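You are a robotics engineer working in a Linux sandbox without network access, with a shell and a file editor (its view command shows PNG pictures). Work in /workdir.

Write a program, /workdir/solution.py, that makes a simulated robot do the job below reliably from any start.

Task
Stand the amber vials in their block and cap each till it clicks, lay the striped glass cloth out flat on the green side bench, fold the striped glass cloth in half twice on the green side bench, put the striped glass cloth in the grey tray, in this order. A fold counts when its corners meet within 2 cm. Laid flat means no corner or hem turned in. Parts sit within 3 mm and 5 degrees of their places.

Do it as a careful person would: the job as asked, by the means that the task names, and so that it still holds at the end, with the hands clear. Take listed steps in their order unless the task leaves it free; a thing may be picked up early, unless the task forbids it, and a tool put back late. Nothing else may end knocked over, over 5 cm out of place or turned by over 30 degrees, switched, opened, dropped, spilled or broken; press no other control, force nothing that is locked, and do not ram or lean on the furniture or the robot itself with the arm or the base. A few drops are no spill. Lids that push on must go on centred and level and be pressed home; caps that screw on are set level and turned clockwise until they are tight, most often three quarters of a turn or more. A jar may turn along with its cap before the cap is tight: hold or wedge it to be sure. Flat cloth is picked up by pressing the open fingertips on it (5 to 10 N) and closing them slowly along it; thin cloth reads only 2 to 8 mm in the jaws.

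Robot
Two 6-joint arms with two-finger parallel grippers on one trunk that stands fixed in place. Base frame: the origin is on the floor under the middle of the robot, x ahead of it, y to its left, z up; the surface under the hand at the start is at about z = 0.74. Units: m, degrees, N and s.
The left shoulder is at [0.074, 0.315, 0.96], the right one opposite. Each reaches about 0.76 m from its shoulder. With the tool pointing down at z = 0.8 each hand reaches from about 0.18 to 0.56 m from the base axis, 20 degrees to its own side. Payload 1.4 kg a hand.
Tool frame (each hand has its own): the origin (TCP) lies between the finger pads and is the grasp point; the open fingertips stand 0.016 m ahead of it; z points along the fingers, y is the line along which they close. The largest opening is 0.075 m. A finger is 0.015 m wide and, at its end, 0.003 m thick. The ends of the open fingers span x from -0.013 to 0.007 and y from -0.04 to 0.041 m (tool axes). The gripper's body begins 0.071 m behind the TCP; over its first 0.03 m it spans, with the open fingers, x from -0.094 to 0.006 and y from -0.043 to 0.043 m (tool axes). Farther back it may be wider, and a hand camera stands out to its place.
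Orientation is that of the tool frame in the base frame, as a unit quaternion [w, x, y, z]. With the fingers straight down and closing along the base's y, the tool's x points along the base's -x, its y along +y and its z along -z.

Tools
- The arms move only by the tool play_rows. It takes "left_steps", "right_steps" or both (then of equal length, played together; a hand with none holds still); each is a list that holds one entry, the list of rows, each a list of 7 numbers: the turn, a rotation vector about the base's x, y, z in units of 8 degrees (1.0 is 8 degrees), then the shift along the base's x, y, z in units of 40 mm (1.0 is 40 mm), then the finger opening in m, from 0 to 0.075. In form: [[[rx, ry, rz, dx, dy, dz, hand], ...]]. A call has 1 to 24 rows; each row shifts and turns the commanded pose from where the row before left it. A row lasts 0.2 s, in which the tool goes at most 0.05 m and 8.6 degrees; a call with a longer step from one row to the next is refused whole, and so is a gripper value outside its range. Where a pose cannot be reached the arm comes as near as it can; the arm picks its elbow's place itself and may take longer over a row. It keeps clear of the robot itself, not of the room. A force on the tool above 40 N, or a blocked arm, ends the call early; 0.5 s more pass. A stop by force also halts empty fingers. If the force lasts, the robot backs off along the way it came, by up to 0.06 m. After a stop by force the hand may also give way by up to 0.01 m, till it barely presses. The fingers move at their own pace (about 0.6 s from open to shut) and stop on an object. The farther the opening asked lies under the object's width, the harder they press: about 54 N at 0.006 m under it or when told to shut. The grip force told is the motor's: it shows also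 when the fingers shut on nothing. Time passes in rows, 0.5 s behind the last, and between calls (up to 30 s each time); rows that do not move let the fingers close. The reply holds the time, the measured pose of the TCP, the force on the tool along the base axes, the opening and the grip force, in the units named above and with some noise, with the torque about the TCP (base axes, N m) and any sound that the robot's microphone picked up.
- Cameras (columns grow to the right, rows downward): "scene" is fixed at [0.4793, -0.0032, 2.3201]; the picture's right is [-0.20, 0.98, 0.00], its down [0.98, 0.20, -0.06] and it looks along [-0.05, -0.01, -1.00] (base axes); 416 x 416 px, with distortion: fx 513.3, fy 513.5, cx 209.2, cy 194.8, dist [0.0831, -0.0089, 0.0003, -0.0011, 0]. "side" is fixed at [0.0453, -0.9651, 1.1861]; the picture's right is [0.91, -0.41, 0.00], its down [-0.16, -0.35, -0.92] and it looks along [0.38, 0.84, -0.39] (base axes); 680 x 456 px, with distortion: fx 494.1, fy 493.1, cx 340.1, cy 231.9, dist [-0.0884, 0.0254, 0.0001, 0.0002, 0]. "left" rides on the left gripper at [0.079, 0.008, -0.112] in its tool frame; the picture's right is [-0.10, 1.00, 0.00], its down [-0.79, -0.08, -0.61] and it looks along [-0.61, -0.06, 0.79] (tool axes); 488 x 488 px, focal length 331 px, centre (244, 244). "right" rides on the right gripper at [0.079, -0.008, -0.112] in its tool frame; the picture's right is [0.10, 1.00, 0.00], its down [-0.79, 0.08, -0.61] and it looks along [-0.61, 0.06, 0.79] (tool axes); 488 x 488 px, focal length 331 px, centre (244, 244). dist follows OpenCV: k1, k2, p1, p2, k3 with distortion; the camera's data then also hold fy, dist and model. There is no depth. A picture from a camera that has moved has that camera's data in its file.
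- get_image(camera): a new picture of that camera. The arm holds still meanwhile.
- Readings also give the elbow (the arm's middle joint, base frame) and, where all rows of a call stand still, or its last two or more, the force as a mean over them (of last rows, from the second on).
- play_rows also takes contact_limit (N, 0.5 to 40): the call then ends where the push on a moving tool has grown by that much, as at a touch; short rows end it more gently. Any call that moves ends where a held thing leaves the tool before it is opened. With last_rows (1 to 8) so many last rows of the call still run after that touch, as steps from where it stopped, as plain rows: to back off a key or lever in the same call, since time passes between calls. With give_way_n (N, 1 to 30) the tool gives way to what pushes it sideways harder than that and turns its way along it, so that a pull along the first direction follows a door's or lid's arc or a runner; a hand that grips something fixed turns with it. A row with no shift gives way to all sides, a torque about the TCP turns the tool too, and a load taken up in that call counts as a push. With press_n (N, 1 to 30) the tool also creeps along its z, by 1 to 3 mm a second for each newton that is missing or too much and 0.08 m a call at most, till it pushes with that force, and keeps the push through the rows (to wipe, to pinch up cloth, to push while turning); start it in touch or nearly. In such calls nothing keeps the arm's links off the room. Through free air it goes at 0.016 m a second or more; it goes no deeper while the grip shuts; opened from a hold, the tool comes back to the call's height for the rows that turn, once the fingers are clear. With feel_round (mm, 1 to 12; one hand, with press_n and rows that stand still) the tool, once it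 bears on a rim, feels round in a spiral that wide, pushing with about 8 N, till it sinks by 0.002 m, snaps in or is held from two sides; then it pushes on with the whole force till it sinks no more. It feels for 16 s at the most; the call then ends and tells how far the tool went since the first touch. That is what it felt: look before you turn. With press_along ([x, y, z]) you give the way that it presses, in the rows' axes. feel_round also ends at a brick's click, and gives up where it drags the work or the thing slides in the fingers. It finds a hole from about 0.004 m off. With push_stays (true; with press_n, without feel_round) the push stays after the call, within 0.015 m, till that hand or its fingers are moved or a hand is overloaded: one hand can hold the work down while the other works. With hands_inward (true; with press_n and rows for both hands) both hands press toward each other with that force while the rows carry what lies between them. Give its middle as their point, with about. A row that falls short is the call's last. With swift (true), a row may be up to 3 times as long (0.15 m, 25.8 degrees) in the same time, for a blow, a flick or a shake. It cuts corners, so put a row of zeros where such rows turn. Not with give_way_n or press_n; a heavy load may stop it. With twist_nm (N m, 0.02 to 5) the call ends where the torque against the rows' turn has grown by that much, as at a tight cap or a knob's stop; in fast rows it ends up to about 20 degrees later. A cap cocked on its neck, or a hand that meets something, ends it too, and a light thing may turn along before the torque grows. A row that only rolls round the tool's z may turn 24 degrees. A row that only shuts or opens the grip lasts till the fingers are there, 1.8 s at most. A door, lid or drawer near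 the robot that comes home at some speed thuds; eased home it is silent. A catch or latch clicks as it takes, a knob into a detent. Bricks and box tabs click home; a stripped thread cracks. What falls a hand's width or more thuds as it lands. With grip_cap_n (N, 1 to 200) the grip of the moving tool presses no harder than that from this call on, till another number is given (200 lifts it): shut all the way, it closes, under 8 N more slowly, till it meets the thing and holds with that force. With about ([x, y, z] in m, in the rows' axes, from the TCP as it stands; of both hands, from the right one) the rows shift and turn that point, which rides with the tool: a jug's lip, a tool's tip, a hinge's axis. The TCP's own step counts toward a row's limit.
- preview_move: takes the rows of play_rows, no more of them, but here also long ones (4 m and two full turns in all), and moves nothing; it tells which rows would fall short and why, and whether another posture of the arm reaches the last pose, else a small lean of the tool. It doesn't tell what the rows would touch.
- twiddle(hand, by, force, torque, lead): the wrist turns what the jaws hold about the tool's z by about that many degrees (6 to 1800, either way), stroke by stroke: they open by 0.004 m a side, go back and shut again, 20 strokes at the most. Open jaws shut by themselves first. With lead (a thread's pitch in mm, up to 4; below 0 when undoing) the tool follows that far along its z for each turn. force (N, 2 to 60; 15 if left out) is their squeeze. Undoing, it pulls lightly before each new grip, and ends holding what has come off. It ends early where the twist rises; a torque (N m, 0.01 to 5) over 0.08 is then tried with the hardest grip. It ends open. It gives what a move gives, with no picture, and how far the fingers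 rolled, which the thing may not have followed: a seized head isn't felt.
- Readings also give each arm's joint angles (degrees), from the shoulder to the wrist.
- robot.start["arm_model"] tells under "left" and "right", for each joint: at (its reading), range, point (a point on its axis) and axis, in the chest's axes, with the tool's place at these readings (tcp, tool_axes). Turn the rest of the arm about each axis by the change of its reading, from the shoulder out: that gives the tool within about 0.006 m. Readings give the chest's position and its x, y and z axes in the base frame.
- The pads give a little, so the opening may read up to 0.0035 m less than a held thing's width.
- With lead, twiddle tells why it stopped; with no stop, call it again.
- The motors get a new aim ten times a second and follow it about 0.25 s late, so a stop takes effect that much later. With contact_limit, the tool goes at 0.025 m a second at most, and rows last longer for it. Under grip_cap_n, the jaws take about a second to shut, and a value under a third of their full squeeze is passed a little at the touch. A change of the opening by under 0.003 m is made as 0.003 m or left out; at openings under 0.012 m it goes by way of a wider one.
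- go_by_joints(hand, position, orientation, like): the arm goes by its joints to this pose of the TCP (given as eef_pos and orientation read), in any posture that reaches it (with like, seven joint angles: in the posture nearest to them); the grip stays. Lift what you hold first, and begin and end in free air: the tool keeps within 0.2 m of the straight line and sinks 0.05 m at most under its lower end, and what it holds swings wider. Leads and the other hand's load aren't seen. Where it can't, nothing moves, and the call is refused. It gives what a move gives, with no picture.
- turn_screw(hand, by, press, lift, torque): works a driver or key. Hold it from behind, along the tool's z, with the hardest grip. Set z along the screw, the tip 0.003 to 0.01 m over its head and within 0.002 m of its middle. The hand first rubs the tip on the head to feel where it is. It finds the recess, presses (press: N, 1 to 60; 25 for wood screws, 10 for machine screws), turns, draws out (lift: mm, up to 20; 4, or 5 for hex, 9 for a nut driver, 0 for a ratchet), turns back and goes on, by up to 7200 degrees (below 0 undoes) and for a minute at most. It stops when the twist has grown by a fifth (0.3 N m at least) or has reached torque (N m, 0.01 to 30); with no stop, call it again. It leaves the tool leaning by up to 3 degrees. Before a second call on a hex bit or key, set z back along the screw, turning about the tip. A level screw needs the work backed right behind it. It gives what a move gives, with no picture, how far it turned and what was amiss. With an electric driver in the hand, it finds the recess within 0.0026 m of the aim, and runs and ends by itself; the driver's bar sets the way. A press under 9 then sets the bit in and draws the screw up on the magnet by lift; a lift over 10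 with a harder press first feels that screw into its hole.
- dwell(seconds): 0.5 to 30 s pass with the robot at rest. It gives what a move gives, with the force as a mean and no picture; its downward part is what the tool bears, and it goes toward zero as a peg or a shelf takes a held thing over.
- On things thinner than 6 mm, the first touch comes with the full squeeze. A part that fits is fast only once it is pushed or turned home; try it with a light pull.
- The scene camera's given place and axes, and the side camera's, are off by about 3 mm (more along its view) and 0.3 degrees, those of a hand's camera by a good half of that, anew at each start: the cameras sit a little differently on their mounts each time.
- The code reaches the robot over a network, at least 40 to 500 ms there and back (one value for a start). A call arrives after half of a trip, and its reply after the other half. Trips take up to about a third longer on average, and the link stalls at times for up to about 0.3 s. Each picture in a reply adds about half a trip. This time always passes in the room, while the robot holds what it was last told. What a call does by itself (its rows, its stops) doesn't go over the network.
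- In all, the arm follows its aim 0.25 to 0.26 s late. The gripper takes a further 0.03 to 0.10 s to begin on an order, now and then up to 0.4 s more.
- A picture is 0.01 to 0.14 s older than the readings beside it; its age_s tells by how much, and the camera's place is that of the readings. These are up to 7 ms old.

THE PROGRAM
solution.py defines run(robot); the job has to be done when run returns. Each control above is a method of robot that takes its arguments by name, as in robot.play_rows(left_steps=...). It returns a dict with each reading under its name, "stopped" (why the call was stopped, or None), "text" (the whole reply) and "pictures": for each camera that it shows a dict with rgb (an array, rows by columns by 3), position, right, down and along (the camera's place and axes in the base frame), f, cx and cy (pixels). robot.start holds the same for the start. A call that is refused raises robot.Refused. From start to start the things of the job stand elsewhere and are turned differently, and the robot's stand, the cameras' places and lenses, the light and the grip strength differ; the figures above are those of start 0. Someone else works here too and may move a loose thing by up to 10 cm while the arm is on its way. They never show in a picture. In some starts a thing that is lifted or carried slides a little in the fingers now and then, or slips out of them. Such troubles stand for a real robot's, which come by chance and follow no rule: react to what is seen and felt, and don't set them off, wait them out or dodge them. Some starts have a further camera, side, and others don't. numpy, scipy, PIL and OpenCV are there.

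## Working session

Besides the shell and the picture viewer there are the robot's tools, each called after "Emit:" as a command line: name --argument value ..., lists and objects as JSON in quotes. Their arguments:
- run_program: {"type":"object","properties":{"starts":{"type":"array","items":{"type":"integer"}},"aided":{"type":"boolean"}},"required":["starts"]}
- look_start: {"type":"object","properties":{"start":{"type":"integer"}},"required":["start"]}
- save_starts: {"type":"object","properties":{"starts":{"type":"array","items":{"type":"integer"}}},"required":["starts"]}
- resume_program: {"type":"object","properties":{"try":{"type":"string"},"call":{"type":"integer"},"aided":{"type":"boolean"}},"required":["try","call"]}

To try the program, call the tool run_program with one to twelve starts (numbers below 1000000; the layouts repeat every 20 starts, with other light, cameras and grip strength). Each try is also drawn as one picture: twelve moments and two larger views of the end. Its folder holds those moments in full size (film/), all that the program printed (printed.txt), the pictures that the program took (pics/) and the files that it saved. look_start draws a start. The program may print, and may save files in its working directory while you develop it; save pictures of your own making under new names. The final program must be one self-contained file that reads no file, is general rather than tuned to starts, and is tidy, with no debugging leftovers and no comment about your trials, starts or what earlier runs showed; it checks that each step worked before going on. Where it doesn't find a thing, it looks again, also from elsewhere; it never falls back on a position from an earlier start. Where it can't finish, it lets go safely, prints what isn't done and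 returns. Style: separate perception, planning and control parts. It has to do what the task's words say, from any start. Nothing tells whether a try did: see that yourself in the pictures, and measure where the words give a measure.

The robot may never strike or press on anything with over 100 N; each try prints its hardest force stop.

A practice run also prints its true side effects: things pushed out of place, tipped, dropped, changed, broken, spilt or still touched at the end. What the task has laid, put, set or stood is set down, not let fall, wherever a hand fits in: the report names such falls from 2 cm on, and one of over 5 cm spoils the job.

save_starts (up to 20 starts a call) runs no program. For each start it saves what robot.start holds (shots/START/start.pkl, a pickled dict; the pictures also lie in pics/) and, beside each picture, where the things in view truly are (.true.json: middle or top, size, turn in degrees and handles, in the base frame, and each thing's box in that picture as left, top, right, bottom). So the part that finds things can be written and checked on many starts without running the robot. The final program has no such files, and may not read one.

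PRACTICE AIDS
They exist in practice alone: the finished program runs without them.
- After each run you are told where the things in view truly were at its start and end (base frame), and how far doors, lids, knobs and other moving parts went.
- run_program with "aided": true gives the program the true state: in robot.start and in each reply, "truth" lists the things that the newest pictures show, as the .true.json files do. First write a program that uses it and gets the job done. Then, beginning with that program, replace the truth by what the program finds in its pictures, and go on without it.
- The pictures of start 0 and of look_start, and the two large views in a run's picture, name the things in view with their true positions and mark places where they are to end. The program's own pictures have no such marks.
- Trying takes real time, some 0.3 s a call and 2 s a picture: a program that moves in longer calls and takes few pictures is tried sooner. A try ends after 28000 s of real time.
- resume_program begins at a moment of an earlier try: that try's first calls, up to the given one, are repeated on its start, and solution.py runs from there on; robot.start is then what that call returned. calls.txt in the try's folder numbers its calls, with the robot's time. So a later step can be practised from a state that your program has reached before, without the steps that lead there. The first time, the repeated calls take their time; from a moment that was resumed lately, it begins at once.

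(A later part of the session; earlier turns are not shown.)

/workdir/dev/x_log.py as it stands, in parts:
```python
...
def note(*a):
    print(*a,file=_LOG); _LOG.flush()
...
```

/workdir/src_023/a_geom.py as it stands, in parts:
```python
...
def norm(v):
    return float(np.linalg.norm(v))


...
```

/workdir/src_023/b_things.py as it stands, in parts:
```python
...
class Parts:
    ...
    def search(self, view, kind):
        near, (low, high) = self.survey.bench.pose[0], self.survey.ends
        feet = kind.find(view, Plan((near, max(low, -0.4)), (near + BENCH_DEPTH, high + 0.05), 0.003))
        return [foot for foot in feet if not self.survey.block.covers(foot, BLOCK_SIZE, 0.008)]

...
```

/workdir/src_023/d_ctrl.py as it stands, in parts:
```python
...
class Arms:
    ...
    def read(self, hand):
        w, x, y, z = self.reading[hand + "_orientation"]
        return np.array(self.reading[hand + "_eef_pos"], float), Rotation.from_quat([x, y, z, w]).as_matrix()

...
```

Emit:
run_program --starts '[160,162,163,165,166,168,169,170,171,173,176,178]' --aided true

```text
start 160: the program ran to its end; ended at 1292 s after 907 calls; force stops 0; side effects: none; picture: runs/023_start160/film.png
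truly, at the start (base frame, m): amber vial middle [0.515, 0.42, 0.766], turned 52.0 degrees; amber vial middle [0.289, 0.198, 0.766], turned 8.0 degrees; amber vial middle [0.665, 0.475, 0.766], turned -99.0 degrees; amber vial middle [0.597, 0.507, 0.766], turned 42.0 degrees; white snap cap middle [0.367, 0.4, 0.746], turned 42.0 degrees; white snap cap middle [0.497, 0.167, 0.746], turned -69.0 degrees; white snap cap middle [0.316, 0.267, 0.746], turned 51.0 degrees; white snap cap middle [0.392, 0.197, 0.746], turned -103.0 degrees; striped glass cloth middle [0.489, -0.044, 0.763], its own corners [[0.587, -0.025, 0.741], [0.57, -0.131, 0.741], [0.483, -0.042, 0.785], [0.416, 0.075, 0.742]], 23% lying open; green side bench top [0.542, 0.01, 0.74], turned -90.0 degrees; grey tray top [0.472, -0.409, 0.744], turned -94.0 degrees; long vial block middle [0.442, 0.38, 0.751], turned -90.0 degrees
truly, at the end (base frame, m): amber vial middle [0.442, 0.318, 0.772], turned 32.0 degrees; amber vial middle [0.442, 0.443, 0.772], turned -86.0 degrees; amber vial middle [0.442, 0.401, 0.772], turned 60.0 degrees; white snap cap middle [0.443, 0.359, 0.795], turned 23.0 degrees; white snap cap middle [0.442, 0.443, 0.795], turned -52.0 degrees; white snap cap middle [0.442, 0.318, 0.795], turned 59.0 degrees; white snap cap middle [0.442, 0.401, 0.795], turned -96.0 degrees; striped glass cloth middle [0.396, -0.4, 0.757], its own corners [[0.367, -0.277, 0.741], [0.31, -0.461, 0.745], [0.335, -0.485, 0.758], [0.249, -0.383, 0.741]], 29% lying open; green side bench top [0.542, 0.01, 0.74], turned -90.0 degrees; grey tray top [0.469, -0.409, 0.744], turned -93.0 degrees; long vial block middle [0.442, 0.38, 0.751], turned -90.0 degrees; grey tray middle [0.469, -0.409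, 0.755], turned -93.0 degrees

start 162: the program ran to its end; ended at 1342 s after 864 calls; force stops 0; side effects: none; picture: runs/023_start162/film.png
truly, at the start (base frame, m): amber vial middle [0.512, 0.531, 0.766], turned -118.0 degrees; amber vial middle [0.303, 0.291, 0.766], turned -128.0 degrees; amber vial middle [0.478, 0.473, 0.766], turned 55.0 degrees; amber vial middle [0.538, 0.198, 0.766], turned 138.0 degrees; white snap cap middle [0.268, 0.493, 0.746], turned -164.0 degrees; white snap cap middle [0.308, 0.362, 0.746], turned 178.0 degrees; white snap cap middle [0.442, 0.258, 0.746], turned 18.0 degrees; white snap cap middle [0.512, 0.348, 0.746], turned 155.0 degrees; striped glass cloth middle [0.437, -0.021, 0.76], its own corners [[0.548, -0.038, 0.741], [0.484, -0.122, 0.741], [0.432, -0.01, 0.783], [0.366, 0.124, 0.741]], 26% lying open; green side bench top [0.492, 0.01, 0.74], turned -90.0 degrees; grey tray top [0.461, -0.309, 0.744], turned -107.0 degrees; long vial block middle [0.392, 0.38, 0.751], turned -90.0 degrees; grey tray middle [0.461, -0.309, 0.755], turned -107.0 degrees
truly, at the end (base frame, m): amber vial middle [0.392, 0.442, 0.772], turned -153.0 degrees; amber vial middle [0.393, 0.317, 0.772], turned -127.0 degrees; amber vial middle [0.392, 0.359, 0.772], turned 33.0 degrees; amber vial middle [0.392, 0.4, 0.772], turned 134.0 degrees; white snap cap middle [0.392, 0.359, 0.795], turned -167.0 degrees; white snap cap middle [0.393, 0.317, 0.795], turned 174.0 degrees; white snap cap middle [0.392, 0.4, 0.795], turned 23.0 degrees; white snap cap middle [0.392, 0.442, 0.795], turned 149.0 degrees; striped glass cloth middle [0.442, -0.324, 0.751], its own corners [[0.33, -0.372,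 0.75], [0.342, -0.378, 0.765], [0.304, -0.308, 0.745], [0.311, -0.338, 0.764]], 24% lying open; green side bench top [0.492, 0.01, 0.74], turned -90.0 degrees; grey tray top [0.462, -0.316, 0.744], turned -107.0 degrees; long vial block middle [0.392, 0.38, 0.751], turned -90.0 degrees; grey tray middle [0.462, -0.316, 0.755], turned -107.0 degrees

start 163: the program ran to its end; ended at 1226 s after 851 calls; force stops 0; side effects: none; picture: runs/023_start163/film.png
truly, at the start (base frame, m): amber vial middle [0.589, 0.37, 0.766], turned -1.0 degrees; amber vial middle [0.299, 0.215, 0.766], turned -170.0 degrees; amber vial middle [0.594, 0.02, 0.766], turned -37.0 degrees; amber vial middle [0.457, 0.054, 0.766], turned -140.0 degrees; white snap cap middle [0.333, 0.09, 0.746], turned -95.0 degrees; white snap cap middle [0.347, 0.157, 0.746], turned 167.0 degrees; white snap cap middle [0.52, 0.288, 0.746], turned -81.0 degrees; white snap cap middle [0.371, 0.25, 0.746], turned 100.0 degrees; striped glass cloth middle [0.508, -0.197, 0.761], its own corners [[0.609, -0.224, 0.741], [0.53, -0.302, 0.758], [0.479, -0.16, 0.791], [0.506, -0.051, 0.746]], 24% lying open; green side bench top [0.542, -0.19, 0.74], turned -90.0 degrees; grey tray top [0.476, -0.535, 0.744], turned -71.0 degrees; long vial block middle [0.442, 0.18, 0.751], turned -90.0 degrees; grey tray middle [0.476, -0.535, 0.755], turned -71.0 degrees
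truly, at the end (base frame, m): amber vial middle [0.44, 0.203, 0.772], turned 29.0 degrees; amber vial middle [0.44, 0.12, 0.772], turned -149.0 degrees; amber vial middle [0.44, 0.245, 0.772], turned 27.0 degrees; amber vial middle [0.439, 0.162, 0.772], turned -68.0 degrees; white snap cap middle [0.44, 0.203, 0.795], turned -57.0 degrees; white snap cap middle [0.439, 0.162, 0.795], turned -177.0 degrees; white snap cap middle [0.44, 0.245, 0.795], turned -80.0 degrees; white snap cap middle [0.44, 0.12, 0.795], turned 109.0 degrees; striped glass cloth middle [0.354, -0.088, 0.745], its own corners [[0.313, -0.319, 0.754], [0.455, -0.15, 0.751], [0.296, 0.202, 0.764], [0.497, -0.03, 0.751]], 50% lying open; green side bench top [0.542, -0.19, 0.74], turned -90.0 degrees; grey tray top [0.472, -0.533, 0.744], turned -71.0 degrees; grey tray middle [0.472, -0.533, 0.755], turned -71.0 degrees; long vial block middle [0.44, 0.183, 0.751], turned -90.0 degrees

start 165: the program ran to its end; ended at 413 s after 287 calls; force stops 0; side effects: none; picture: runs/023_start165/film.png
truly, at the start (base frame, m): amber vial middle [0.258, 0.205, 0.766], turned -9.0 degrees; amber vial middle [0.273, 0.491, 0.766], turned -31.0 degrees; amber vial middle [0.413, 0.296, 0.766], turned -133.0 degrees; amber vial middle [0.57, 0.171, 0.766], turned 60.0 degrees; white snap cap middle [0.489, 0.101, 0.746], turned 49.0 degrees; white snap cap middle [0.411, 0.352, 0.746], turned 86.0 degrees; white snap cap middle [0.316, 0.122, 0.746], turned 114.0 degrees; white snap cap middle [0.25, 0.27, 0.746], turned -152.0 degrees; striped glass cloth middle [0.382, -0.09, 0.762], its own corners [[0.491, -0.076, 0.741], [0.468, -0.182, 0.741], [0.373, -0.079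, 0.777], [0.285, 0.022, 0.741]], 28% lying open; grey tray top [0.391, -0.409, 0.744], turned -105.0 degrees; long vial block middle [0.342, 0.28, 0.751], turned -90.0 degrees; grey tray middle [0.391, -0.409, 0.755], turned -105.0 degrees
truly, at the end (base frame, m): amber vial middle [0.345, 0.221, 0.772], turned 15.0 degrees; amber vial middle [0.345, 0.262, 0.772], turned -33.0 degrees; amber vial middle [0.345, 0.304, 0.772], turned -93.0 degrees; amber vial middle [0.344, 0.346, 0.772], turned 64.0 degrees; white snap cap middle [0.344, 0.346, 0.795], turned 114.0 degrees; white snap cap middle [0.345, 0.304, 0.795], turned 78.0 degrees; white snap cap middle [0.345, 0.262, 0.795], turned 150.0 degrees; white snap cap middle [0.345, 0.221, 0.795], turned -75.0 degrees; striped glass cloth middle [0.417, -0.143, 0.755], its own corners [[0.578, -0.205, 0.741], [0.527, -0.264, 0.741], [0.335, 0.035, 0.746], [0.303, 0.009, 0.741]], 31% lying open; green side bench top [0.442, -0.09, 0.74], turned -90.0 degrees; grey tray top [0.394, -0.412, 0.744], turned -104.0 degrees; grey tray middle [0.394, -0.412, 0.755], turned -104.0 degrees; long vial block middle [0.345, 0.283, 0.751], turned -89.0 degrees

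start 166: the program ran to its end; ended at 1319 s after 936 calls; force stops 0; side effects: none; picture: runs/023_start166/film.png
truly, at the start (base frame, m): amber vial middle [0.404, 0.37, 0.766], turned 63.0 degrees; amber vial middle [0.602, 0.161, 0.766], turned -163.0 degrees; amber vial middle [0.351, 0.264, 0.766], turned -37.0 degrees; amber vial middle [0.685, 0.243, 0.766], turned 32.0 degrees; white snap cap middle [0.484, 0.112, 0.746], turned 130.0 degrees; white snap cap middle [0.652, 0.122, 0.746], turned -30.0 degrees; white snap cap middle [0.602, 0.332, 0.746], turned 6.0 degrees; white snap cap middle [0.401, 0.43, 0.746], turned -67.0 degrees; striped glass cloth middle [0.552, -0.146, 0.759], its own corners [[0.655, -0.107, 0.741], [0.653, -0.216, 0.741], [0.506, -0.116, 0.757], [0.436, -0.028, 0.742]], 26% lying open; green side bench top [0.592, -0.09, 0.74], turned -90.0 degrees; grey tray top [0.511, -0.412, 0.744], turned -64.0 degrees; long vial block middle [0.492, 0.28, 0.751], turned -90.0 degrees
truly, at the end (base frame, m): amber vial middle [0.49, 0.262, 0.772], turned 92.0 degrees; amber vial middle [0.49, 0.303, 0.772], turned -151.0 degrees; amber vial middle [0.49, 0.22, 0.772], turned -30.0 degrees; amber vial middle [0.49, 0.345, 0.772], turned 69.0 degrees; white snap cap middle [0.49, 0.262, 0.795], turned 154.0 degrees; white snap cap middle [0.49, 0.345, 0.795], turned -13.0 degrees; white snap cap middle [0.49, 0.303, 0.795], turned 3.0 degrees; white snap cap middle [0.49, 0.22, 0.795], turned -75.0 degrees; striped glass cloth middle [0.492, -0.432, 0.749], its own corners [[0.445, -0.543, 0.762], [0.439, -0.532, 0.749], [0.423, -0.56, 0.745], [0.411, -0.552, 0.749]], 26% lying open; green side bench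 top [0.592, -0.09, 0.74], turned -90.0 degrees; grey tray top [0.508, -0.412, 0.744], turned -64.0 degrees; grey tray middle [0.508, -0.412, 0.755], turned -64.0 degrees; long vial block middle [0.49, 0.283, 0.751], turned -90.0 degrees

start 168: the program ran to its end; ended at 1342 s after 980 calls; force stops 1, the hardest at 40 N; side effects: none; picture: runs/023_start168/film.png
truly, at the start (base frame, m): amber vial middle [0.352, 0.773, 0.766], turned 168.0 degrees; amber vial middle [0.424, 0.754, 0.766], turned 126.0 degrees; amber vial middle [0.639, 0.532, 0.766], turned -143.0 degrees; amber vial middle [0.301, 0.307, 0.766], turned -81.0 degrees; white snap cap middle [0.403, 0.313, 0.746], turned -37.0 degrees; white snap cap middle [0.514, 0.544, 0.746], turned 130.0 degrees; white snap cap middle [0.313, 0.543, 0.746], turned 125.0 degrees; white snap cap middle [0.49, 0.682, 0.746], turned 89.0 degrees; striped glass cloth middle [0.458, 0.165, 0.761], its own corners [[0.574, 0.171, 0.741], [0.547, 0.069, 0.747], [0.44, 0.181, 0.794], [0.399, 0.3, 0.741]], 26% lying open; green side bench top [0.492, 0.16, 0.74], turned -90.0 degrees; grey tray top [0.455, -0.147, 0.744], turned -90.0 degrees; long vial block middle [0.392, 0.53, 0.751], turned -90.0 degrees; grey tray middle [0.455, -0.147, 0.755], turned -90.0 degrees
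truly, at the end (base frame, m): amber vial middle [0.393, 0.55, 0.772], turned 148.0 degrees; amber vial middle [0.393, 0.592, 0.772], turned 114.0 degrees; amber vial middle [0.393, 0.634, 0.772], turned -114.0 degrees; amber vial middle [0.393, 0.508, 0.772], turned -82.0 degrees; white snap cap middle [0.393, 0.508, 0.795], turned -89.0 degrees; white snap cap middle [0.393, 0.592, 0.795], turned 102.0 degrees; white snap cap middle [0.393, 0.55, 0.795], turned 92.0 degrees; white snap cap middle [0.393, 0.634, 0.795], turned 48.0 degrees; striped glass cloth middle [0.493, -0.157, 0.75], its own corners [[0.529, -0.221, 0.745], [0.605, -0.23, 0.745], [0.616, -0.224, 0.752], [0.584, -0.233, 0.769]], 25% lying open; green side bench top [0.492, 0.16, 0.74], turned -90.0 degrees; grey tray top [0.467, -0.155, 0.744], turned -90.0 degrees; long vial block middle [0.393, 0.571, 0.751], turned -90.0 degrees

start 169: the program ran to its end; ended at 1197 s after 785 calls; force stops 0; side effects: none; picture: runs/023_start169/film.png
truly, at the start (base frame, m): amber vial middle [0.523, 0.394, 0.766], turned 145.0 degrees; amber vial middle [0.408, 0.372, 0.766], turned 6.0 degrees; amber vial middle [0.633, 0.032, 0.766], turned 15.0 degrees; amber vial middle [0.244, 0.224, 0.766], turned 166.0 degrees; white snap cap middle [0.333, 0.451, 0.746], turned 93.0 degrees; white snap cap middle [0.492, 0.165, 0.746], turned 51.0 degrees; white snap cap middle [0.295, 0.215, 0.746], turned -14.0 degrees; white snap cap middle [0.605, 0.186, 0.746], turned -94.0 degrees; striped glass cloth middle [0.403, -0.215, 0.763], its own corners [[0.511, -0.236, 0.741], [0.452, -0.331, 0.741], [0.393, -0.2, 0.781], [0.354, -0.07, 0.741]], 25% lying open; green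 side bench top [0.492, -0.14, 0.74], turned -90.0 degrees; grey tray top [0.505, -0.545, 0.744], turned -94.0 degrees; long vial block middle [0.392, 0.23, 0.751], turned -90.0 degrees
truly, at the end (base frame, m): amber vial middle [0.389, 0.255, 0.772], turned 172.0 degrees; amber vial middle [0.389, 0.213, 0.772], turned 34.0 degrees; amber vial middle [0.39, 0.297, 0.772], turned 80.0 degrees; amber vial middle [0.389, 0.17, 0.772], turned -171.0 degrees; white snap cap middle [0.389, 0.213, 0.795], turned 63.0 degrees; white snap cap middle [0.389, 0.255, 0.795], turned 68.0 degrees; white snap cap middle [0.389, 0.17, 0.795], turned 5.0 degrees; white snap cap middle [0.39, 0.297, 0.795], turned -122.0 degrees; striped glass cloth middle [0.332, -0.099, 0.745], its own corners [[0.266, -0.367, 0.741], [0.468, -0.209, 0.756], [0.262, 0.192, 0.741], [0.483, -0.017, 0.752]], 54% lying open; green side bench top [0.492, -0.14, 0.74], turned -90.0 degrees; grey tray top [0.503, -0.542, 0.744], turned -94.0 degrees; long vial block middle [0.389, 0.233, 0.751], turned -90.0 degrees; grey tray middle [0.503, -0.542, 0.755], turned -94.0 degrees

start 170: the program ran to its end; ended at 1226 s after 763 calls; force stops 0; side effects: none; picture: runs/023_start170/film.png
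truly, at the start (base frame, m): amber vial middle [0.547, 0.601, 0.766], turned 95.0 degrees; amber vial middle [0.438, 0.768, 0.766], turned -45.0 degrees; amber vial middle [0.282, 0.803, 0.766], turned 100.0 degrees; amber vial middle [0.566, 0.736, 0.766], turned -168.0 degrees; white snap cap middle [0.317, 0.576, 0.746], turned -165.0 degrees; white snap cap middle [0.291, 0.678, 0.746], turned -72.0 degrees; white snap cap middle [0.506, 0.534, 0.746], turned -97.0 degrees; white snap cap middle [0.394, 0.395, 0.746], turned -45.0 degrees; striped glass cloth middle [0.405, 0.214, 0.762], its own corners [[0.516, 0.213, 0.741], [0.479, 0.123, 0.741], [0.381, 0.224, 0.754], [0.354, 0.362, 0.743]], 25% lying open; green side bench top [0.492, 0.26, 0.74], turned -90.0 degrees; grey tray top [0.52, -0.15, 0.744], turned -116.0 degrees; long vial block middle [0.392, 0.63, 0.751], turned -90.0 degrees; grey tray middle [0.52, -0.15, 0.755], turned -116.0 degrees
truly, at the end (base frame, m): amber vial middle [0.393, 0.61, 0.772], turned 104.0 degrees; amber vial middle [0.393, 0.651, 0.772], turned -106.0 degrees; amber vial middle [0.392, 0.567, 0.772], turned 35.0 degrees; amber vial middle [0.234, 0.173, 0.753], turned 106.0 degrees; white snap cap middle [0.317, 0.576, 0.746], turned -165.0 degrees; white snap cap middle [0.291, 0.678, 0.746], turned -72.0 degrees; white snap cap middle [0.506, 0.534, 0.746], turned -97.0 degrees; white snap cap middle [0.394, 0.395, 0.746], turned -45.0 degrees; striped glass cloth middle [0.355, 0.028, 0.753], its own corners [[0.558, -0.055, 0.748], [0.404, -0.118, 0.741], [0.226, 0.077, 0.747], [0.314, 0.021, 0.744]], 37% lying open; green side bench top [0.492, 0.26, 0.74], turned -90.0 degrees; grey tray top [0.528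, -0.194, 0.744], turned -25.0 degrees; long vial block middle [0.392, 0.63, 0.751], turned -90.0 degrees; blue box middle [0.142, -0.785, 0.767], turned -90.0 degrees

start 171: the program ran to its end; ended at 1211 s after 887 calls; force stops 0; side effects: none; picture: runs/023_start171/film.png
truly, at the start (base frame, m): amber vial middle [0.621, 0.35, 0.766], turned -74.0 degrees; amber vial middle [0.336, 0.228, 0.766], turned 165.0 degrees; amber vial middle [0.695, 0.428, 0.766], turned -136.0 degrees; amber vial middle [0.542, 0.373, 0.766], turned 64.0 degrees; white snap cap middle [0.402, 0.044, 0.746], turned -166.0 degrees; white snap cap middle [0.462, 0.104, 0.746], turned -14.0 degrees; white snap cap middle [0.609, 0.121, 0.746], turned -149.0 degrees; white snap cap middle [0.313, 0.372, 0.746], turned -126.0 degrees; striped glass cloth middle [0.48, -0.158, 0.759], its own corners [[0.594, -0.168, 0.741], [0.553, -0.256, 0.741], [0.469, -0.158, 0.77], [0.453, -0.004, 0.741]], 27% lying open; green side bench top [0.542, -0.09, 0.74], turned -90.0 degrees; grey tray top [0.462, -0.444, 0.744], turned -111.0 degrees; long vial block middle [0.442, 0.28, 0.751], turned -90.0 degrees; grey tray middle [0.462, -0.444, 0.755], turned -111.0 degrees
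truly, at the end (base frame, m): amber vial middle [0.44, 0.304, 0.772], turned -39.0 degrees; amber vial middle [0.44, 0.221, 0.772], turned -180.0 degrees; amber vial middle [0.44, 0.347, 0.772], turned -106.0 degrees; amber vial middle [0.44, 0.263, 0.772], turned 94.0 degrees; white snap cap middle [0.44, 0.263, 0.795], turned -96.0 degrees; white snap cap middle [0.44, 0.304, 0.795], turned 12.0 degrees; white snap cap middle [0.44, 0.347, 0.795], turned -141.0 degrees; white snap cap middle [0.44, 0.221, 0.795], turned -142.0 degrees; striped glass cloth middle [0.371, -0.076, 0.744], its own corners [[0.451, -0.308, 0.743], [0.393, -0.239, 0.752], [0.31, 0.195, 0.741], [0.549, 0.09, 0.749]], 62% lying open; green side bench top [0.542, -0.09, 0.74], turned -90.0 degrees; grey tray top [0.461, -0.446, 0.744], turned -110.0 degrees; grey tray middle [0.461, -0.446, 0.755], turned -110.0 degrees; long vial block middle [0.44, 0.284, 0.751], turned -90.0 degrees

start 173: the program ran to its end; ended at 1323 s after 947 calls; force stops 0; side effects: none; picture: runs/023_start173/film.png
truly, at the start (base frame, m): amber vial middle [0.349, -0.102, 0.766], turned 133.0 degrees; amber vial middle [0.43, 0.275, 0.766], turned -140.0 degrees; amber vial middle [0.646, 0.044, 0.766], turned 18.0 degrees; amber vial middle [0.555, 0.194, 0.766], turned 116.0 degrees; white snap cap middle [0.699, 0.242, 0.746], turned 57.0 degrees; white snap cap middle [0.351, -0.012, 0.746], turned 128.0 degrees; white snap cap middle [0.337, 0.348, 0.746], turned -16.0 degrees; white snap cap middle [0.367, 0.141, 0.746], turned -171.0 degrees; striped glass cloth middle [0.476, -0.306, 0.76], its own corners [[0.587, -0.305, 0.741], [0.534, -0.406, 0.741], [0.44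, -0.28, 0.787], [0.419, -0.162, 0.746]], 25% lying open; green side bench top [0.592, -0.24, 0.74], turned -90.0 degrees; grey tray top [0.621, -0.606, 0.744], turned -111.0 degrees; long vial block middle [0.492, 0.13, 0.751], turned -90.0 degrees
truly, at the end (base frame, m): amber vial middle [0.491, 0.112, 0.772], turned 178.0 degrees; amber vial middle [0.492, 0.07, 0.772], turned -126.0 degrees; amber vial middle [0.491, 0.195, 0.772], turned 56.0 degrees; amber vial middle [0.491, 0.153, 0.772], turned 118.0 degrees; white snap cap middle [0.491, 0.195, 0.795], turned 122.0 degrees; white snap cap middle [0.491, 0.153, 0.795], turned 175.0 degrees; white snap cap middle [0.492, 0.07, 0.795], turned -26.0 degrees; white snap cap middle [0.491, 0.112, 0.795], turned -143.0 degrees; striped glass cloth middle [0.59, -0.595, 0.75], its own corners [[0.465, -0.624, 0.763], [0.495, -0.63, 0.764], [0.446, -0.626, 0.759], [0.475, -0.61, 0.746]], 26% lying open; green side bench top [0.592, -0.24, 0.74], turned -90.0 degrees; grey tray top [0.621, -0.601, 0.744], turned -110.0 degrees

start 176: the program ran to its end; ended at 1210 s after 774 calls; force stops 1, the hardest at 40 N; side effects: none; picture: runs/023_start176/film.png
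truly, at the start (base frame, m): amber vial middle [0.381, 0.581, 0.766], turned 13.0 degrees; amber vial middle [0.554, 0.512, 0.766], turned 167.0 degrees; amber vial middle [0.365, 0.385, 0.766], turned 48.0 degrees; amber vial middle [0.319, 0.278, 0.766], turned 15.0 degrees; white snap cap middle [0.306, 0.455, 0.746], turned 66.0 degrees; white snap cap middle [0.335, 0.53, 0.746], turned -110.0 degrees; white snap cap middle [0.601, 0.393, 0.746], turned 14.0 degrees; white snap cap middle [0.386, 0.285, 0.746], turned 176.0 degrees; striped glass cloth middle [0.521, 0.083, 0.763], its own corners [[0.627, 0.048, 0.741], [0.546, -0.036, 0.741], [0.489, 0.108, 0.79], [0.51, 0.217, 0.743]], 24% lying open; green side bench top [0.542, 0.11, 0.74], turned -90.0 degrees; grey tray top [0.527, -0.203, 0.744], turned -96.0 degrees; long vial block middle [0.442, 0.48, 0.751], turned -90.0 degrees; grey tray middle [0.527, -0.203, 0.755], turned -96.0 degrees
truly, at the end (base frame, m): amber vial middle [0.44, 0.505, 0.772], turned 12.0 degrees; amber vial middle [0.44, 0.546, 0.772], turned 133.0 degrees; amber vial middle [0.44, 0.463, 0.772], turned 33.0 degrees; amber vial middle [0.44, 0.421, 0.772], turned 20.0 degrees; white snap cap middle [0.44, 0.421, 0.795], turned 33.0 degrees; white snap cap middle [0.44, 0.505, 0.795], turned -150.0 degrees; white snap cap middle [0.44, 0.546, 0.795], turned 5.0 degrees; white snap cap middle [0.44, 0.463, 0.795], turned 179.0 degrees; striped glass cloth middle [0.504, 0.078, 0.751], its own corners [[0.395, -0.055, 0.752], [0.406, 0.009, 0.771], [0.581, 0.333, 0.75], [0.484, 0.092, 0.746]], 30% lying open; green side bench top [0.542, 0.11, 0.74], turned -90.0 degrees; grey tray top [0.525, -0.211, 0.744], turned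 -96.0 degrees; long vial block middle [0.44, 0.484, 0.751], turned -90.0 degrees

start 178: the program ran to its end; ended at 1195 s after 679 calls; force stops 0; side effects: none; picture: runs/023_start178/film.png
truly, at the start (base frame, m): amber vial middle [0.415, 0.571, 0.766], turned -3.0 degrees; amber vial middle [0.334, 0.459, 0.766], turned 7.0 degrees; amber vial middle [0.418, 0.4, 0.766], turned 104.0 degrees; amber vial middle [0.485, 0.53, 0.766], turned -175.0 degrees; white snap cap middle [0.326, 0.281, 0.746], turned -18.0 degrees; white snap cap middle [0.351, 0.355, 0.746], turned 41.0 degrees; white snap cap middle [0.385, 0.458, 0.746], turned -88.0 degrees; white snap cap middle [0.616, 0.37, 0.746], turned 100.0 degrees; striped glass cloth middle [0.52, 0.01, 0.762], its own corners [[0.621, 0.027, 0.741], [0.6, -0.076, 0.746], [0.477, 0.024, 0.754], [0.429, 0.136, 0.745]], 27% lying open; green side bench top [0.592, 0.01, 0.74], turned -90.0 degrees; grey tray top [0.558, -0.298, 0.744], turned -90.0 degrees; long vial block middle [0.492, 0.38, 0.751], turned -90.0 degrees
truly, at the end (base frame, m): amber vial middle [0.492, 0.401, 0.772], turned -1.0 degrees; amber vial middle [0.492, 0.318, 0.772], turned -22.0 degrees; amber vial middle [0.493, 0.36, 0.772], turned 130.0 degrees; amber vial middle [0.492, 0.444, 0.772], turned -165.0 degrees; white snap cap middle [0.492, 0.318, 0.795], turned 5.0 degrees; white snap cap middle [0.493, 0.36, 0.795], turned 21.0 degrees; white snap cap middle [0.492, 0.401, 0.795], turned -114.0 degrees; white snap cap middle [0.492, 0.444, 0.795], turned 93.0 degrees; striped glass cloth middle [0.396, -0.06, 0.748], its own corners [[0.329, 0.227, 0.747], [0.557, 0.022, 0.757],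 [0.393, -0.331, 0.741], [0.525, -0.132, 0.741]], 44% lying open; green side bench top [0.592, 0.01, 0.74], turned -90.0 degrees; grey tray top [0.559, -0.302, 0.744], turned -90.0 degrees; long vial block middle [0.492, 0.38, 0.751], turned -90.0 degrees
```

```bash
cd /workdir; cat dev/t_hist.py; python3 dev/t_hist.py 023 | cut -c1-700
```

```text
import re,sys,glob,numpy as np
P=[];E=[]
for d in sorted(glob.glob('/workdir/runs/%s_start*'%sys.argv[1])):
    L=open(d+'/note.txt',errors='ignore').read().split('\n'); out=[]; cur=None; last=0
    for l in L:
        if l.startswith('Q '):
            a=float(l.split()[1]); out.append('%d%s'%(a*100,'F' if 'flat' in l else ''))
            if cur and cur[0]=='edge' and not cur[3]: E.append((cur[1]['v'],cur[1]['side'],cur[1]['merit'],cur[2],a,l))
            cur=None; last=a
        elif l.startswith('V '): v=eval(l.split(' ',2)[2]); cur=[l.split()[1],v,last,0]; out.append(l.split()[1][0]+str(v['v'])+{1:'<',-1:'>',0:''}[v['side']])
        elif l.startswith('FOLD'): out.append('FOLD'+l.split()[1])
        elif l.startswith('STOW'): out.append('STOW')
        elif l.startswith('TROUBLE'):
            out.append('!'+('catch' if 'catch' in l else 'slip' if 'slip' in l or 'held thing' in l else 'reach' if 'reach' in l else 'nf' if 'not found' in l else l[8:60]))
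            if cur: cur[3]=1
    print(d[-3:],' '.join(out)[:700])
if len(sys.argv)>2:
  for v in range(3):
    for good in (0,1):
        print('v',v,'two corners' if good else 'one',[(e[1],int(e[3]*100),int(e[4]*100)) for e in E if e[0]==v and (e[2]>2.5)==good])Traceback (most recent call last):
  File "/workdir/dev/t_hist.py", line 10, in <module>
    elif l.startswith('V '): v=eval(l.split(' ',2)[2]); cur=[l.split()[1],v,last,0]; out.append(l.split()[1][0]+str(v['v'])+{1:'<',-1:'>',0:''}[v['side']])
                                                                                                                    ~^^^^^
KeyError: 'v'
```

```bash
cd /workdir; cat > dev/t_hist.py <<'EOF'
import re,sys,glob,numpy as np
for d in sorted(glob.glob('/workdir/runs/%s_start*'%sys.argv[1])):
    L=open(d+'/note.txt',errors='ignore').read().split('\n'); out=[]; n=0; on=False
    for l in L:
        if l.startswith('T look'): n=l.split()[3]
        if l.startswith('VIALS'): out.append('[V %d]'%float(l.split()[-1]))
        if l.startswith('Q '): a=float(l.split()[1]); out.append('%d%s'%(a*100,'F' if 'flat' in l else '')+('#'+n if len(sys.argv)>2 else ''))
        elif l.startswith('V '): v=eval(l.split(' ',2)[2]); out.append(l.split()[1][0]+{1:'<',-1:'>',0:''}[v['side']])
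        elif l.startswith('FOLD'): out.append('FOLD'+l.split()[1])
        elif l.startswith('STOW'): out.append('STOW')
        elif l.startswith('TROUBLE'): out.append('!'+('catch' if 'catch' in l else 'slip' if 'slip' in l or 'held thing' in l else 'reach' if 'reach' in l else 'nf' if 'not found' in l else l[8:40]))
    print(d[-3:],' '.join(out)[:900])
EOF
python3 dev/t_hist.py 023 1
```

```text
160 !the vial has moved 0.075 [V 286] 23#276 h 37#299 p 60#327 e> 85#354 e> !reach 53#377 e< 86#406 e> !slip 84#428 p 56#455 e> 83#483 e< !catch 81#503 e> !reach 56#528 e< 89#556 e> !reach 50#579 e< 56#611 e< 37#640 p 33#666 p 34#692 h 37#715 p 36#743 e> 79#771 e< 97#799 !spread  FOLD1 49#832 FOLD2 26#862 STOW 13#890
162 [V 285] 25#247 h 39#269 e< 99F#298 FOLD1 60#323 60#323 e> 61#350 e< 72#392 e> 97#418 e< 98F#444 FOLD1 50#465 FOLD2 26#492 STOW 10#520 10#520 h 19#545 h 18#569 h 34#591 p 55#616 e> !reach 56#639 e< 96#666 e> !reach 54#688 e< 96#716 e< 98F#742 FOLD1 !catch 93#767 FOLD1 46#788 FOLD2 24#820 STOW 11#849
163 !the vial did not go in 0.0236 [V 419] 25#349 h 32#372 p 52#398 e> 84#425 e< 86#453 e> 98F#481 FOLD1 51#503 FOLD2 26#530 STOW 12#559 12#559 h 25#583 p 42#609 e> 88#636 e< 87#662 e< 87#688 e< 88#714 e< !the hands were stopped: stopped  87#742 e< 87#769 e< !slip 88#790 p 50#817 !spread 
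165 [V 269] 28#236 h !spread the hands were stopped: s
166 !the fingers did not get round th !the cap is not where it was 0.07 [V 359] 27#340 h 39#363 p 54#392 e> 97#416 e< 96#442 e< 97#470 e> 100#498 e< 99#526 e> 100F#553 FOLD1 49#576 FOLD2 25#603 STOW 10#632 10#632 h 19#657 h 28#679 h 39#704 p 56#731 e> 83#755 e< 98#782 e< !slip 96#803 e> 99F#831 FOLD1 49#854 FOLD2 25#883 STOW 11#910
168 !the cap is not where it was 0.07 [V 344] 26#336 h 47#362 p 54#389 e> !reach 45#414 e< 97#440 e< 97#466 e< 97#492 e< 96#518 e< 97#545 e< 97#572 e< 97#598 e< 97#624 p 56#650 p 55#680 h 37#704 p 56#731 e> !catch !slip 55#751 p 56#777 e> !catch 56#798 e> 91#822 e< 97F#854 FOLD1 50#877 FOLD2 26#906 STOW 19#935 !back the tray could not be moved
169 [V 313] 25#285 h 34#310 p 54#343 e> 87#369 e< 98#396 e< 97#422 e< 98#449 e< 94#475 e< 97#502 e< 97#528 e< 97#554 e< 97#580 p 56#605 p 55#629 h 31#652 p 55#678 p 53#703 h 31#726 p 52#752 !spread 
170 !the hand was stopped on its way  25#219 h !catch 27#238 h 38#262 p 53#290 e> 87#315 e< 97#343 e< 98#371 e< 97#398 e< 98#426 e< 97#453 e< 97#479 e< 97#505 e< 97#531 p 56#561 p 55#586 h 30#611 p 55#642 p !catch 53#667 p 39#692 h 40#719 !spread  !nf
171 !the vial has moved 0.0751 !the fingers did not get round th !the cap is not where it was 0.07 [V 322] 27#330 h !catch 27#347 h 37#371 p 53#408 e> 98#432 e< 99F#459 FOLD1 !slip 92#485 FOLD1 48#507 FOLD2 25#533 STOW 15#561 15#561 h 37#586 e< 66#616 e> 97#639 e< 97F#666 FOLD1 !catch 97F#687 FOLD1 48#712 FOLD2 28#745 28#745 h 33#769 p 53#796 e> 56#823 p 66#852 !spread 
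173 [V 308] 25#297 h 44#321 e> 74#352 e< 97#379 e> 97#407 e< 97#435 e< 98#463 e< 97#489 e< 98#515 e< 98#542 e< 98#568 p 56#594 p 56#622 e> 83#649 e> !catch 86#669 e< 86#697 e> 97#725 e< 97#751 e< 98#777 e> 98#805 e< 97#833 !spread  FOLD1 49#866 FOLD2 26#893 STOW 13#920
176 [V 319] 24#277 h 31#299 p 56#329 e> 66#359 e< 60#387 e> 70#416 e< 97#445 e< 96#471 e< 95#497 e> 92#522 e> 89#550 e< 96#577 p 55#602 p 55#628 h 32#654 p 51#679 p 53#711 h 34#737 !spread 
178 !the fingers did not get round th !the cap is not where it was 0.07 [V 345] 27#253 h 38#277 p 57#304 p 56#328 e> 93#353 e< 97#379 e> !catch 99#399 e> 98#425 e> 98F#452 FOLD1 50#474 FOLD2 26#500 STOW 12#528 12#528 h 20#554 h 36#576 e< 53#607 p 56#633 p 48#657 !spread 
```

```bash
cd /workdir; cat > dev/t_fold.py <<'EOF'
import re,sys,glob,numpy as np
def C(l): return np.array(eval(re.search(r'\[\[.*\]\]',l).group(0)),float)
def six(c): return [int(np.linalg.norm(c[i]-c[j])) for i,j in((0,1),(3,2),(0,3),(1,2),(0,2),(1,3))]
for d in sorted(glob.glob('/workdir/runs/%s_start*'%sys.argv[1])):
    L=open(d+'/note.txt',errors='ignore').read().split('\n'); cur=None; last=None
    for i,l in enumerate(L):
        if l.startswith(('FOLD','STOW')): cur=dict(head=l,before=last,ev=[])
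        if cur and l.startswith('TROUBLE'): cur['ev'].append('!'+l[8:40])
        if cur and l.startswith('  lifted'): cur['ev'].append(re.findall(r'0\.\d+',l))
        if cur and l.startswith('  at'): cur['ev'].append(l.strip())
        if l.startswith('T look') and '[[' in l:
            last=C(l)
            if cur:
                c=last; q=[x for x in L[i:i+3] if x.startswith('Q')][:1]; k=cur['head'][:6]
                if len(sys.argv)>2 and sys.argv[2] not in k: cur=None; continue
                v=lambda c,i,j:(c[i]-c[j]).astype(int).tolist()
                print(d[-3:],'#'+l.split()[3],re.sub("[{}':,]",'',cur['head']),cur['ev'])
                if k=='FOLD 1': print('     ',v(c,0,1),v(c,3,2),'before',six(cur['before'])[:4],q)
                else: print('      before',six(cur['before'])[:2],'after',six(c),(c-c[np.argmin(c[:,2])]).astype(int).tolist(),q[0][:34] if q else '')
                cur=None
EOF
python3 dev/t_fold.py 023 "FOLD 1"; echo; python3 dev/t_fold.py 023 "FOLD 2"; echo;  python3 dev/t_fold.py 023 STOW
```

```text
160 #832 FOLD 1 lean1 22.0 wide1 0.05 [['0.0025', '0.002']]
      [7, 7, -1] [-42, -34, 1] before [331, 299, 439, 460] ['Q 0.49 [468. 160. 462. 154.] [-0.07  0.91  0.81  0.58] 8 3 ']
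162 #323 FOLD 1 lean1 10.0 wide1 0.04 [['0.0024', '0.0007']]
      [327, -33, 1] [13, -17, 8] before [329, 326, 474, 466] ['Q 0.60 [296. 325. 447. 134.] [0.   0.89 0.94 0.  ] 49 60 ']
162 #465 FOLD 1 lean1 10.0 wide1 0.04 [['0.0019', '0.0019']]
      [-3, -12, 0] [-5, -23, 1] before [316, 324, 474, 466] ['Q 0.50 [467. 157. 484. 148.] [0.14 0.48 0.57 0.55] 16 4 ']
162 #767 FOLD 1 lean1 22.0 wide1 0.04 [['0.0', '0.0024'], '!the fingers did not catch the cl']
      [318, 27, -6] [285, 12, 11] before [321, 323, 469, 462] ['Q 0.93 [459. 292. 476. 319.] [0.9  0.91 0.92 0.86] 10 10 ']
162 #788 FOLD 1 lean1 22.0 wide1 0.05 [['0.0022', '0.0024']]
      [5, -3, 15] [-4, -14, 12] before [319, 285, 472, 458] ['Q 0.46 [468. 158. 454. 164.] [ 0.84  0.09 -0.37  0.71] 13 11 ']
163 #503 FOLD 1 lean1 22.0 wide1 0.05 [['0.0021', '0.0023']]
      [-2, 2, -12] [-8, 27, -15] before [322, 321, 442, 469] ['Q 0.51 [474. 168. 476. 160.] [0.92 0.95 0.93 0.85] 6 6 ']
166 #576 FOLD 1 lean1 10.0 wide1 0.05 [['0.002', '0.0024']]
      [7, 15, -6] [-5, -2, 1] before [319, 332, 467, 449] ['Q 0.49 [474. 156. 472. 150.] [0.84 0.89 0.93 0.83] 13 4 ']
166 #854 FOLD 1 lean1 22.0 wide1 0.04 [['0.0024', '0.0024']]
      [14, 16, -8] [-18, -7, 0] before [316, 329, 470, 448] ['Q 0.49 [462. 160. 464. 158.] [0.92 0.36 0.81 0.88] 11 6 ']
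168 #877 FOLD 1 lean1 22.0 wide1 0.04 [['0.0015', '0.0017']]
      [1, 21, 2] [-8, 27, -8] before [327, 329, 459, 467] ['Q 0.50 [462. 160. 486. 150.] [0.57 0.94 0.81 0.64] 12 4 ']
171 #485 FOLD 1 lean1 10.0 wide1 0.04 ['!the hands were stopped: stopped ']
      [266, -20, 2] [327, -1, -4] before [327, 322, 474, 468] ['Q 0.92 [458. 269. 478. 324.] [0.87 0.9  0.9  0.83] 25 28 ']
171 #507 FOLD 1 lean1 10.0 wide1 0.05 [['0.0024', '0.0024']]
      [37, -68, 0] [7, -8, 6] before [266, 327, 477, 460] ['Q 0.48 [466. 137. 473. 160.] [ 0.71 -0.01  0.92  0.78] 11 2 ']
171 #687 FOLD 1 lean1 10.0 wide1 0.04 [['0.0014', '0.0'], '!the fingers did not catch the cl']
      [-315, -3, -3] [-320, -8, 0] before [309, 324, 465, 465] ['Q 0.97 [458. 320. 468. 318.] [0.89 0.81 0.94 0.94] 11 3 flat']
171 #712 FOLD 1 lean1 10.0 wide1 0.05 [['0.002', '0.002']]
      [4, -15, -17] [-8, -6, -2] before [315, 320, 460, 465] ['Q 0.48 [472. 152. 474. 160.] [0.77 0.92 0.82 0.89] 14 9 ']
173 #866 FOLD 1 lean1 10.0 wide1 0.04 [['0.0022', '0.0022']]
      [19, 21, 11] [-13, 27, 2] before [318, 302, 448, 455] ['Q 0.49 [472. 154. 474. 162.] [0.83 0.87 0.67 0.92] 10 4 ']
178 #474 FOLD 1 lean1 10.0 wide1 0.05 [['0.0022', '0.0022']]
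      [5, -3, 6] [0, -5, 4] before [322, 331, 464, 466] ['Q 0.50 [470. 160. 476. 158.] [0.93 0.96 0.89 0.94] 11 3 ']

160 #862 FOLD 2 thick 0.0025 press 13.0 nip 0.048 share 0.5 lean 20.0 apex 0.16 sweep 0.0 [['0.0027'], 'at [ 1. -0. 11.]']
      before [9, 54] after [9, 48, 59, 28, 25, 58] [[0, 0, 0], [-7, -6, 1], [-3, 15, 20], [-46, 36, 10]] Q 0.26 [236. 162. 228. 168.] [0.86
162 #492 FOLD 2 thick 0.0025 press 13.0 nip 0.062 share 0.35 lean 45.0 apex 0.11 sweep 1.0 [['0.0031'], 'at [-1. -1. 11.]']
      before [12, 23] after [12, 51, 15, 54, 65, 8] [[0, 0, 0], [5, 11, 0], [6, 65, 9], [-2, 15, 1]] Q 0.26 [233. 157. 240. 162.] [0.61
162 #820 FOLD 2 thick 0.004 press 13.0 nip 0.062 share 0.5 lean 20.0 apex 0.16 sweep 0.0 [['0.0029'], 'at [-1. -0. 10.]']
      before [16, 18] after [47, 19, 33, 61, 21, 66] [[16, 12, 9], [7, 45, 42], [0, 0, 0], [-4, -14, 13]] Q 0.24 [240. 160. 228. 150.] [ 0.0
163 #530 FOLD 2 thick 0.0025 press 8.0 nip 0.048 share 0.35 lean 20.0 apex 0.16 sweep 0.0 [['0.0067'], 'at [-1.  1. 10.]']
      before [12, 31] after [15, 31, 29, 11, 23, 32] [[3, -4, 29], [11, -17, 25], [6, -25, 19], [0, 0, 0]] Q 0.26 [234. 172. 238. 170.] [0.86
166 #603 FOLD 2 thick 0.0025 press 8.0 nip 0.048 share 0.35 lean 20.0 apex 0.11 sweep 0.0 [['0.0031'], 'at [-1. -0. 11.]']
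      before [17, 5] after [15, 6, 27, 24, 28, 21] [[-16, 11, 19], [-19, 8, 4], [5, 4, 1], [0, 0, 0]] Q 0.25 [236. 156. 227. 170.] [ 0.8
166 #883 FOLD 2 thick 0.004 press 8.0 nip 0.062 share 0.5 lean 20.0 apex 0.16 sweep 1.0 [['0.0037'], 'at [-1. -0. 11.]']
      before [22, 19] after [21, 19, 39, 21, 32, 24] [[-4, 22, 23], [-14, 15, 5], [0, 0, 0], [-17, -9, 3]] Q 0.25 [230. 156. 226. 170.] [ 0.8
168 #906 FOLD 2 thick 0.0025 press 8.0 nip 0.062 share 0.35 lean 20.0 apex 0.16 sweep 0.0 [['0.0029'], 'at [ 1.  0. 11.]']
      before [21, 29] after [15, 33, 42, 21, 16, 31] [[0, 15, 4], [0, 0, 0], [3, 9, 19], [6, -24, 20]] Q 0.26 [228. 170. 244. 154.] [0.5 
171 #533 FOLD 2 thick 0.0025 press 13.0 nip 0.048 share 0.5 lean 45.0 apex 0.16 sweep 0.0 [['0.0024'], 'at [ 1. -0. 11.]']
      before [77, 12] after [77, 6, 12, 64, 16, 65] [[0, 0, 0], [-39, 67, 0], [-11, 9, 8], [-10, 8, 2]] Q 0.25 [234. 151. 244. 168.] [0.88
171 #745 FOLD 2 thick 0.004 press 13.0 nip 0.062 share 0.5 lean 20.0 apex 0.16 sweep 0.0 [['0.0102'], 'at [-0.  1. 12.]']
      before [23, 10] after [22, 213, 242, 17, 34, 228] [[0, 0, 0], [-5, 14, 17], [-13, 29, 14], [-7, 242, 5]] Q 0.29 [252. 152. 296. 173.] [ 0.5
173 #893 FOLD 2 thick 0.004 press 13.0 nip 0.048 share 0.5 lean 45.0 apex 0.11 sweep 1.0 [['0.0025'], 'at [-0. -1. 11.]']
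      before [30, 30] after [96, 30, 29, 113, 34, 84] [[-21, 11, 25], [-58, 98, 4], [0, 0, 0], [-13, 27, 2]] Q 0.26 [240. 156. 243. 164.] [0.89
178 #500 FOLD 2 thick 0.0025 press 8.0 nip 0.048 share 0.5 lean 20.0 apex 0.16 sweep 0.0 [['0.006'], 'at [-1.  0. 11.]']
      before [8, 6] after [5, 10, 14, 26, 23, 17] [[4, -1, 4], [0, 0, 0], [10, 16, 19], [11, 10, 10]] Q 0.26 [232. 173. 226. 170.] [0.84

160 #890 STOW stow_thick 0.009 press 13.0 stow_nip 0.055 [['0.002']]
      before [9, 48] after [213, 130, 161, 36, 232, 95] [[92, 131, 20], [49, -78, 24], [76, -100, 36], [0, 0, 0]] Q 0.13 [ 72. 273. 283.  54.] [-0.0
162 #520 STOW stow_thick 0.009 press 13.0 stow_nip 0.055 [['0.0053']]
      before [12, 51] after [37, 15, 27, 34, 36, 23] [[-35, -14, 2], [0, 0, 0], [-5, -31, 15], [-10, -17, 12]] Q 0.10 [ 31. 234. 115. 188.] [ 0. 
162 #849 STOW stow_thick 0.006 press 13.0 stow_nip 0.07 [['0.0036']]
      before [47, 19] after [19, 36, 41, 82, 69, 50] [[45, -53, 5], [58, -55, 20], [0, 0, 0], [16, -27, 19]] Q 0.11 [ 31. 266.  94. 240.] [ 0. 
163 #559 STOW stow_thick 0.006 press 8.0 stow_nip 0.07 [['0.0034']]
      before [15, 31] after [24, 21, 24, 11, 27, 19] [[17, -14, 10], [-2, -2, 19], [-10, -10, 16], [0, 0, 0]] Q 0.12 [ 28. 267. 110. 233.] [0.  
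166 #632 STOW stow_thick 0.009 press 8.0 stow_nip 0.07 [['0.0085']]
      before [15, 6] after [30, 35, 47, 27, 21, 25] [[19, 1, 10], [4, 27, 4], [0, 0, 0], [-21, 26, 11]] Q 0.10 [ 10. 261. 123. 226.] [0.  
166 #910 STOW stow_thick 0.006 press 8.0 stow_nip 0.07 [['0.0054']]
      before [21, 19] after [17, 14, 37, 32, 32, 34] [[27, 7, 17], [26, 19, 4], [0, 0, 0], [-8, 12, 4]] Q 0.11 [ 12. 267. 128. 235.] [ 0. 
168 #935 STOW stow_thick 0.009 press 8.0 stow_nip 0.055 [['0.0032']]
      before [15, 33] after [76, 38, 60, 13, 87, 33] [[0, 0, 0], [76, -9, 0], [87, -4, 7], [54, -12, 25]] Q 0.19 [ 76. 244. 150. 242.] [ 0.7
171 #561 STOW stow_thick 0.009 press 13.0 stow_nip 0.055 [['0.002']]
      before [77, 6] after [242, 122, 172, 50, 235, 162] [[95, 143, 12], [129, -97, 16], [79, -92, 16], [0, 0, 0]] Q 0.15 [128. 284.  46. 276.] [0.72
173 #920 STOW stow_thick 0.006 press 8.0 stow_nip 0.07 [['0.0054']]
      before [96, 30] after [30, 35, 23, 48, 19, 33] [[-5, -16, 17], [25, -12, 18], [-22, -24, 13], [0, 0, 0]] Q 0.13 [ 40. 256. 110. 238.] [-0.5
178 #528 STOW stow_thick 0.006 press 13.0 stow_nip 0.07 [['0.0063']]
      before [5, 10] after [9, 19, 15, 39, 33, 20] [[3, -9, 3], [0, 0, 0], [35, -15, 12], [18, -7, 7]] Q 0.12 [ 35. 271. 122. 233.] [-1.1
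```

```bash
cd /workdir; cat dev/sheet.py; grep -h -A1 "^T look" runs/023_start168/note.txt | grep -v "^--" | sed -n 9,26p | cut -c1-230; python3 dev/sheet.py 023 4 .62 168:440:624
```

```text
# sheet.py RUN cols scale start[:first[:last]] ... -> dev/m0.png of the mosaics
import sys,glob,cv2,numpy as np
run,cols,k=sys.argv[1],int(sys.argv[2]),float(sys.argv[3]); ims=[]
for a in sys.argv[4:]:
    p=a.split(':'); fs=sorted(glob.glob('/workdir/runs/%s_start%s/m0*.jpg'%(run,p[0]))+glob.glob('/workdir/runs/%s_start%s/m1*.jpg'%(run,p[0])))
    fs=fs[int(p[1]) if len(p)>1 else 0:int(p[2]) if len(p)>2 else None]
    ims+=[cv2.resize(cv2.imread(f),None,fx=k,fy=k,interpolation=cv2.INTER_AREA) for f in fs]
h,w=ims[0].shape[:2]; ims=[cv2.resize(i,(w,h)) for i in ims]+[np.zeros((h,w,3),np.uint8)]*(-len(ims)%cols)
cv2.imwrite('/workdir/dev/m0.png',np.vstack([np.hstack(ims[i:i+cols]) for i in range(0,len(ims),cols)]))
T look # 440 t None [[276,276,741],[557,213,748],[594,-201,747],[273,-183,760]] 0.96 top 0.76 d01,32,03,12,02,13 288 321 459 415 573 487
Q 0.97 [454. 331. 416. 336.] [0.87 0.69 0.94 0.38] 42 3 
T look # 466 t None [[277,267,741],[560,219,746],[604,-198,750],[280,-196,752]] 0.95 top 0.758 d01,32,03,12,02,13 287 324 463 419 568 500
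Q 0.97 [464. 326. 426. 324.] [0.92 0.91 0.91 0.36] 37 4 
T look # 492 t None [[283,274,741],[563,214,745],[604,-199,751],[281,-193,747]] 0.96 top 0.759 d01,32,03,12,02,13 286 323 467 415 571 495
Q 0.97 [466. 328. 420. 331.] [0.91 0.92 0.91 0.4 ] 40 3 
T look # 518 t None [[283,273,741],[560,217,746],[600,-199,748],[278,-192,747]] 0.95 top 0.758 d01,32,03,12,02,13 282 322 465 417 568 496
Q 0.96 [466. 322. 422. 326.] [0.91 0.92 0.94 0.36] 39 2 
T look # 545 t None [[280,274,741],[561,220,746],[607,-196,747],[281,-193,747]] 0.96 top 0.758 d01,32,03,12,02,13 286 326 467 418 572 498
Q 0.97 [468. 326. 426. 323.] [0.87 0.92 0.94 0.  ] 36 2 
T look # 572 t None [[279,274,741],[558,221,746],[607,-194,747],[281,-191,749]] 0.96 top 0.758 d01,32,03,12,02,13 284 326 465 417 571 496
Q 0.97 [466. 326. 426. 322.] [0.87 0.92 0.96 0.41] 36 2 
T look # 598 t None [[275,270,741],[556,222,746],[608,-194,748],[282,-194,748]] 0.96 top 0.759 d01,32,03,12,02,13 285 326 464 419 571 498
Q 0.97 [464. 328. 426. 324.] [0.85 0.92 0.95 0.  ] 35 4 
T look # 624 t None [[276,273,741],[556,224,746],[611,-191,746],[283,-192,747]] 0.96 top 0.758 d01,32,03,12,02,13 284 328 465 418 572 497
Q 0.97 [464. 326. 426. 324.] [0.89 0.88 0.96 0.45] 36 4 
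T look # 650 t None [[294,288,746],[473,90,747],[299,-280,762],[529,-66,750]] 0.57 top 0.764 d01,32,03,12,02,13 266 314 424 409 568 165
Q 0.56 [542.  34. 311. 430.] [-0.14  0.    0.    0.95] 77 14 Traceback (most recent call last):
  File "/workdir/dev/sheet.py", line 8, in <module>
    h,w=ims[0].shape[:2]; ims=[cv2.resize(i,(w,h)) for i in ims]+[np.zeros((h,w,3),np.uint8)]*(-len(ims)%cols)
        ~~~^^^
IndexError: list index out of range
```

```bash
cd /workdir; python3 dev/sheet.py 023 4 .62 168:3:7 169:3:7 170:4:8 173:2:6 176:6:10
```

```text
(no output)
```

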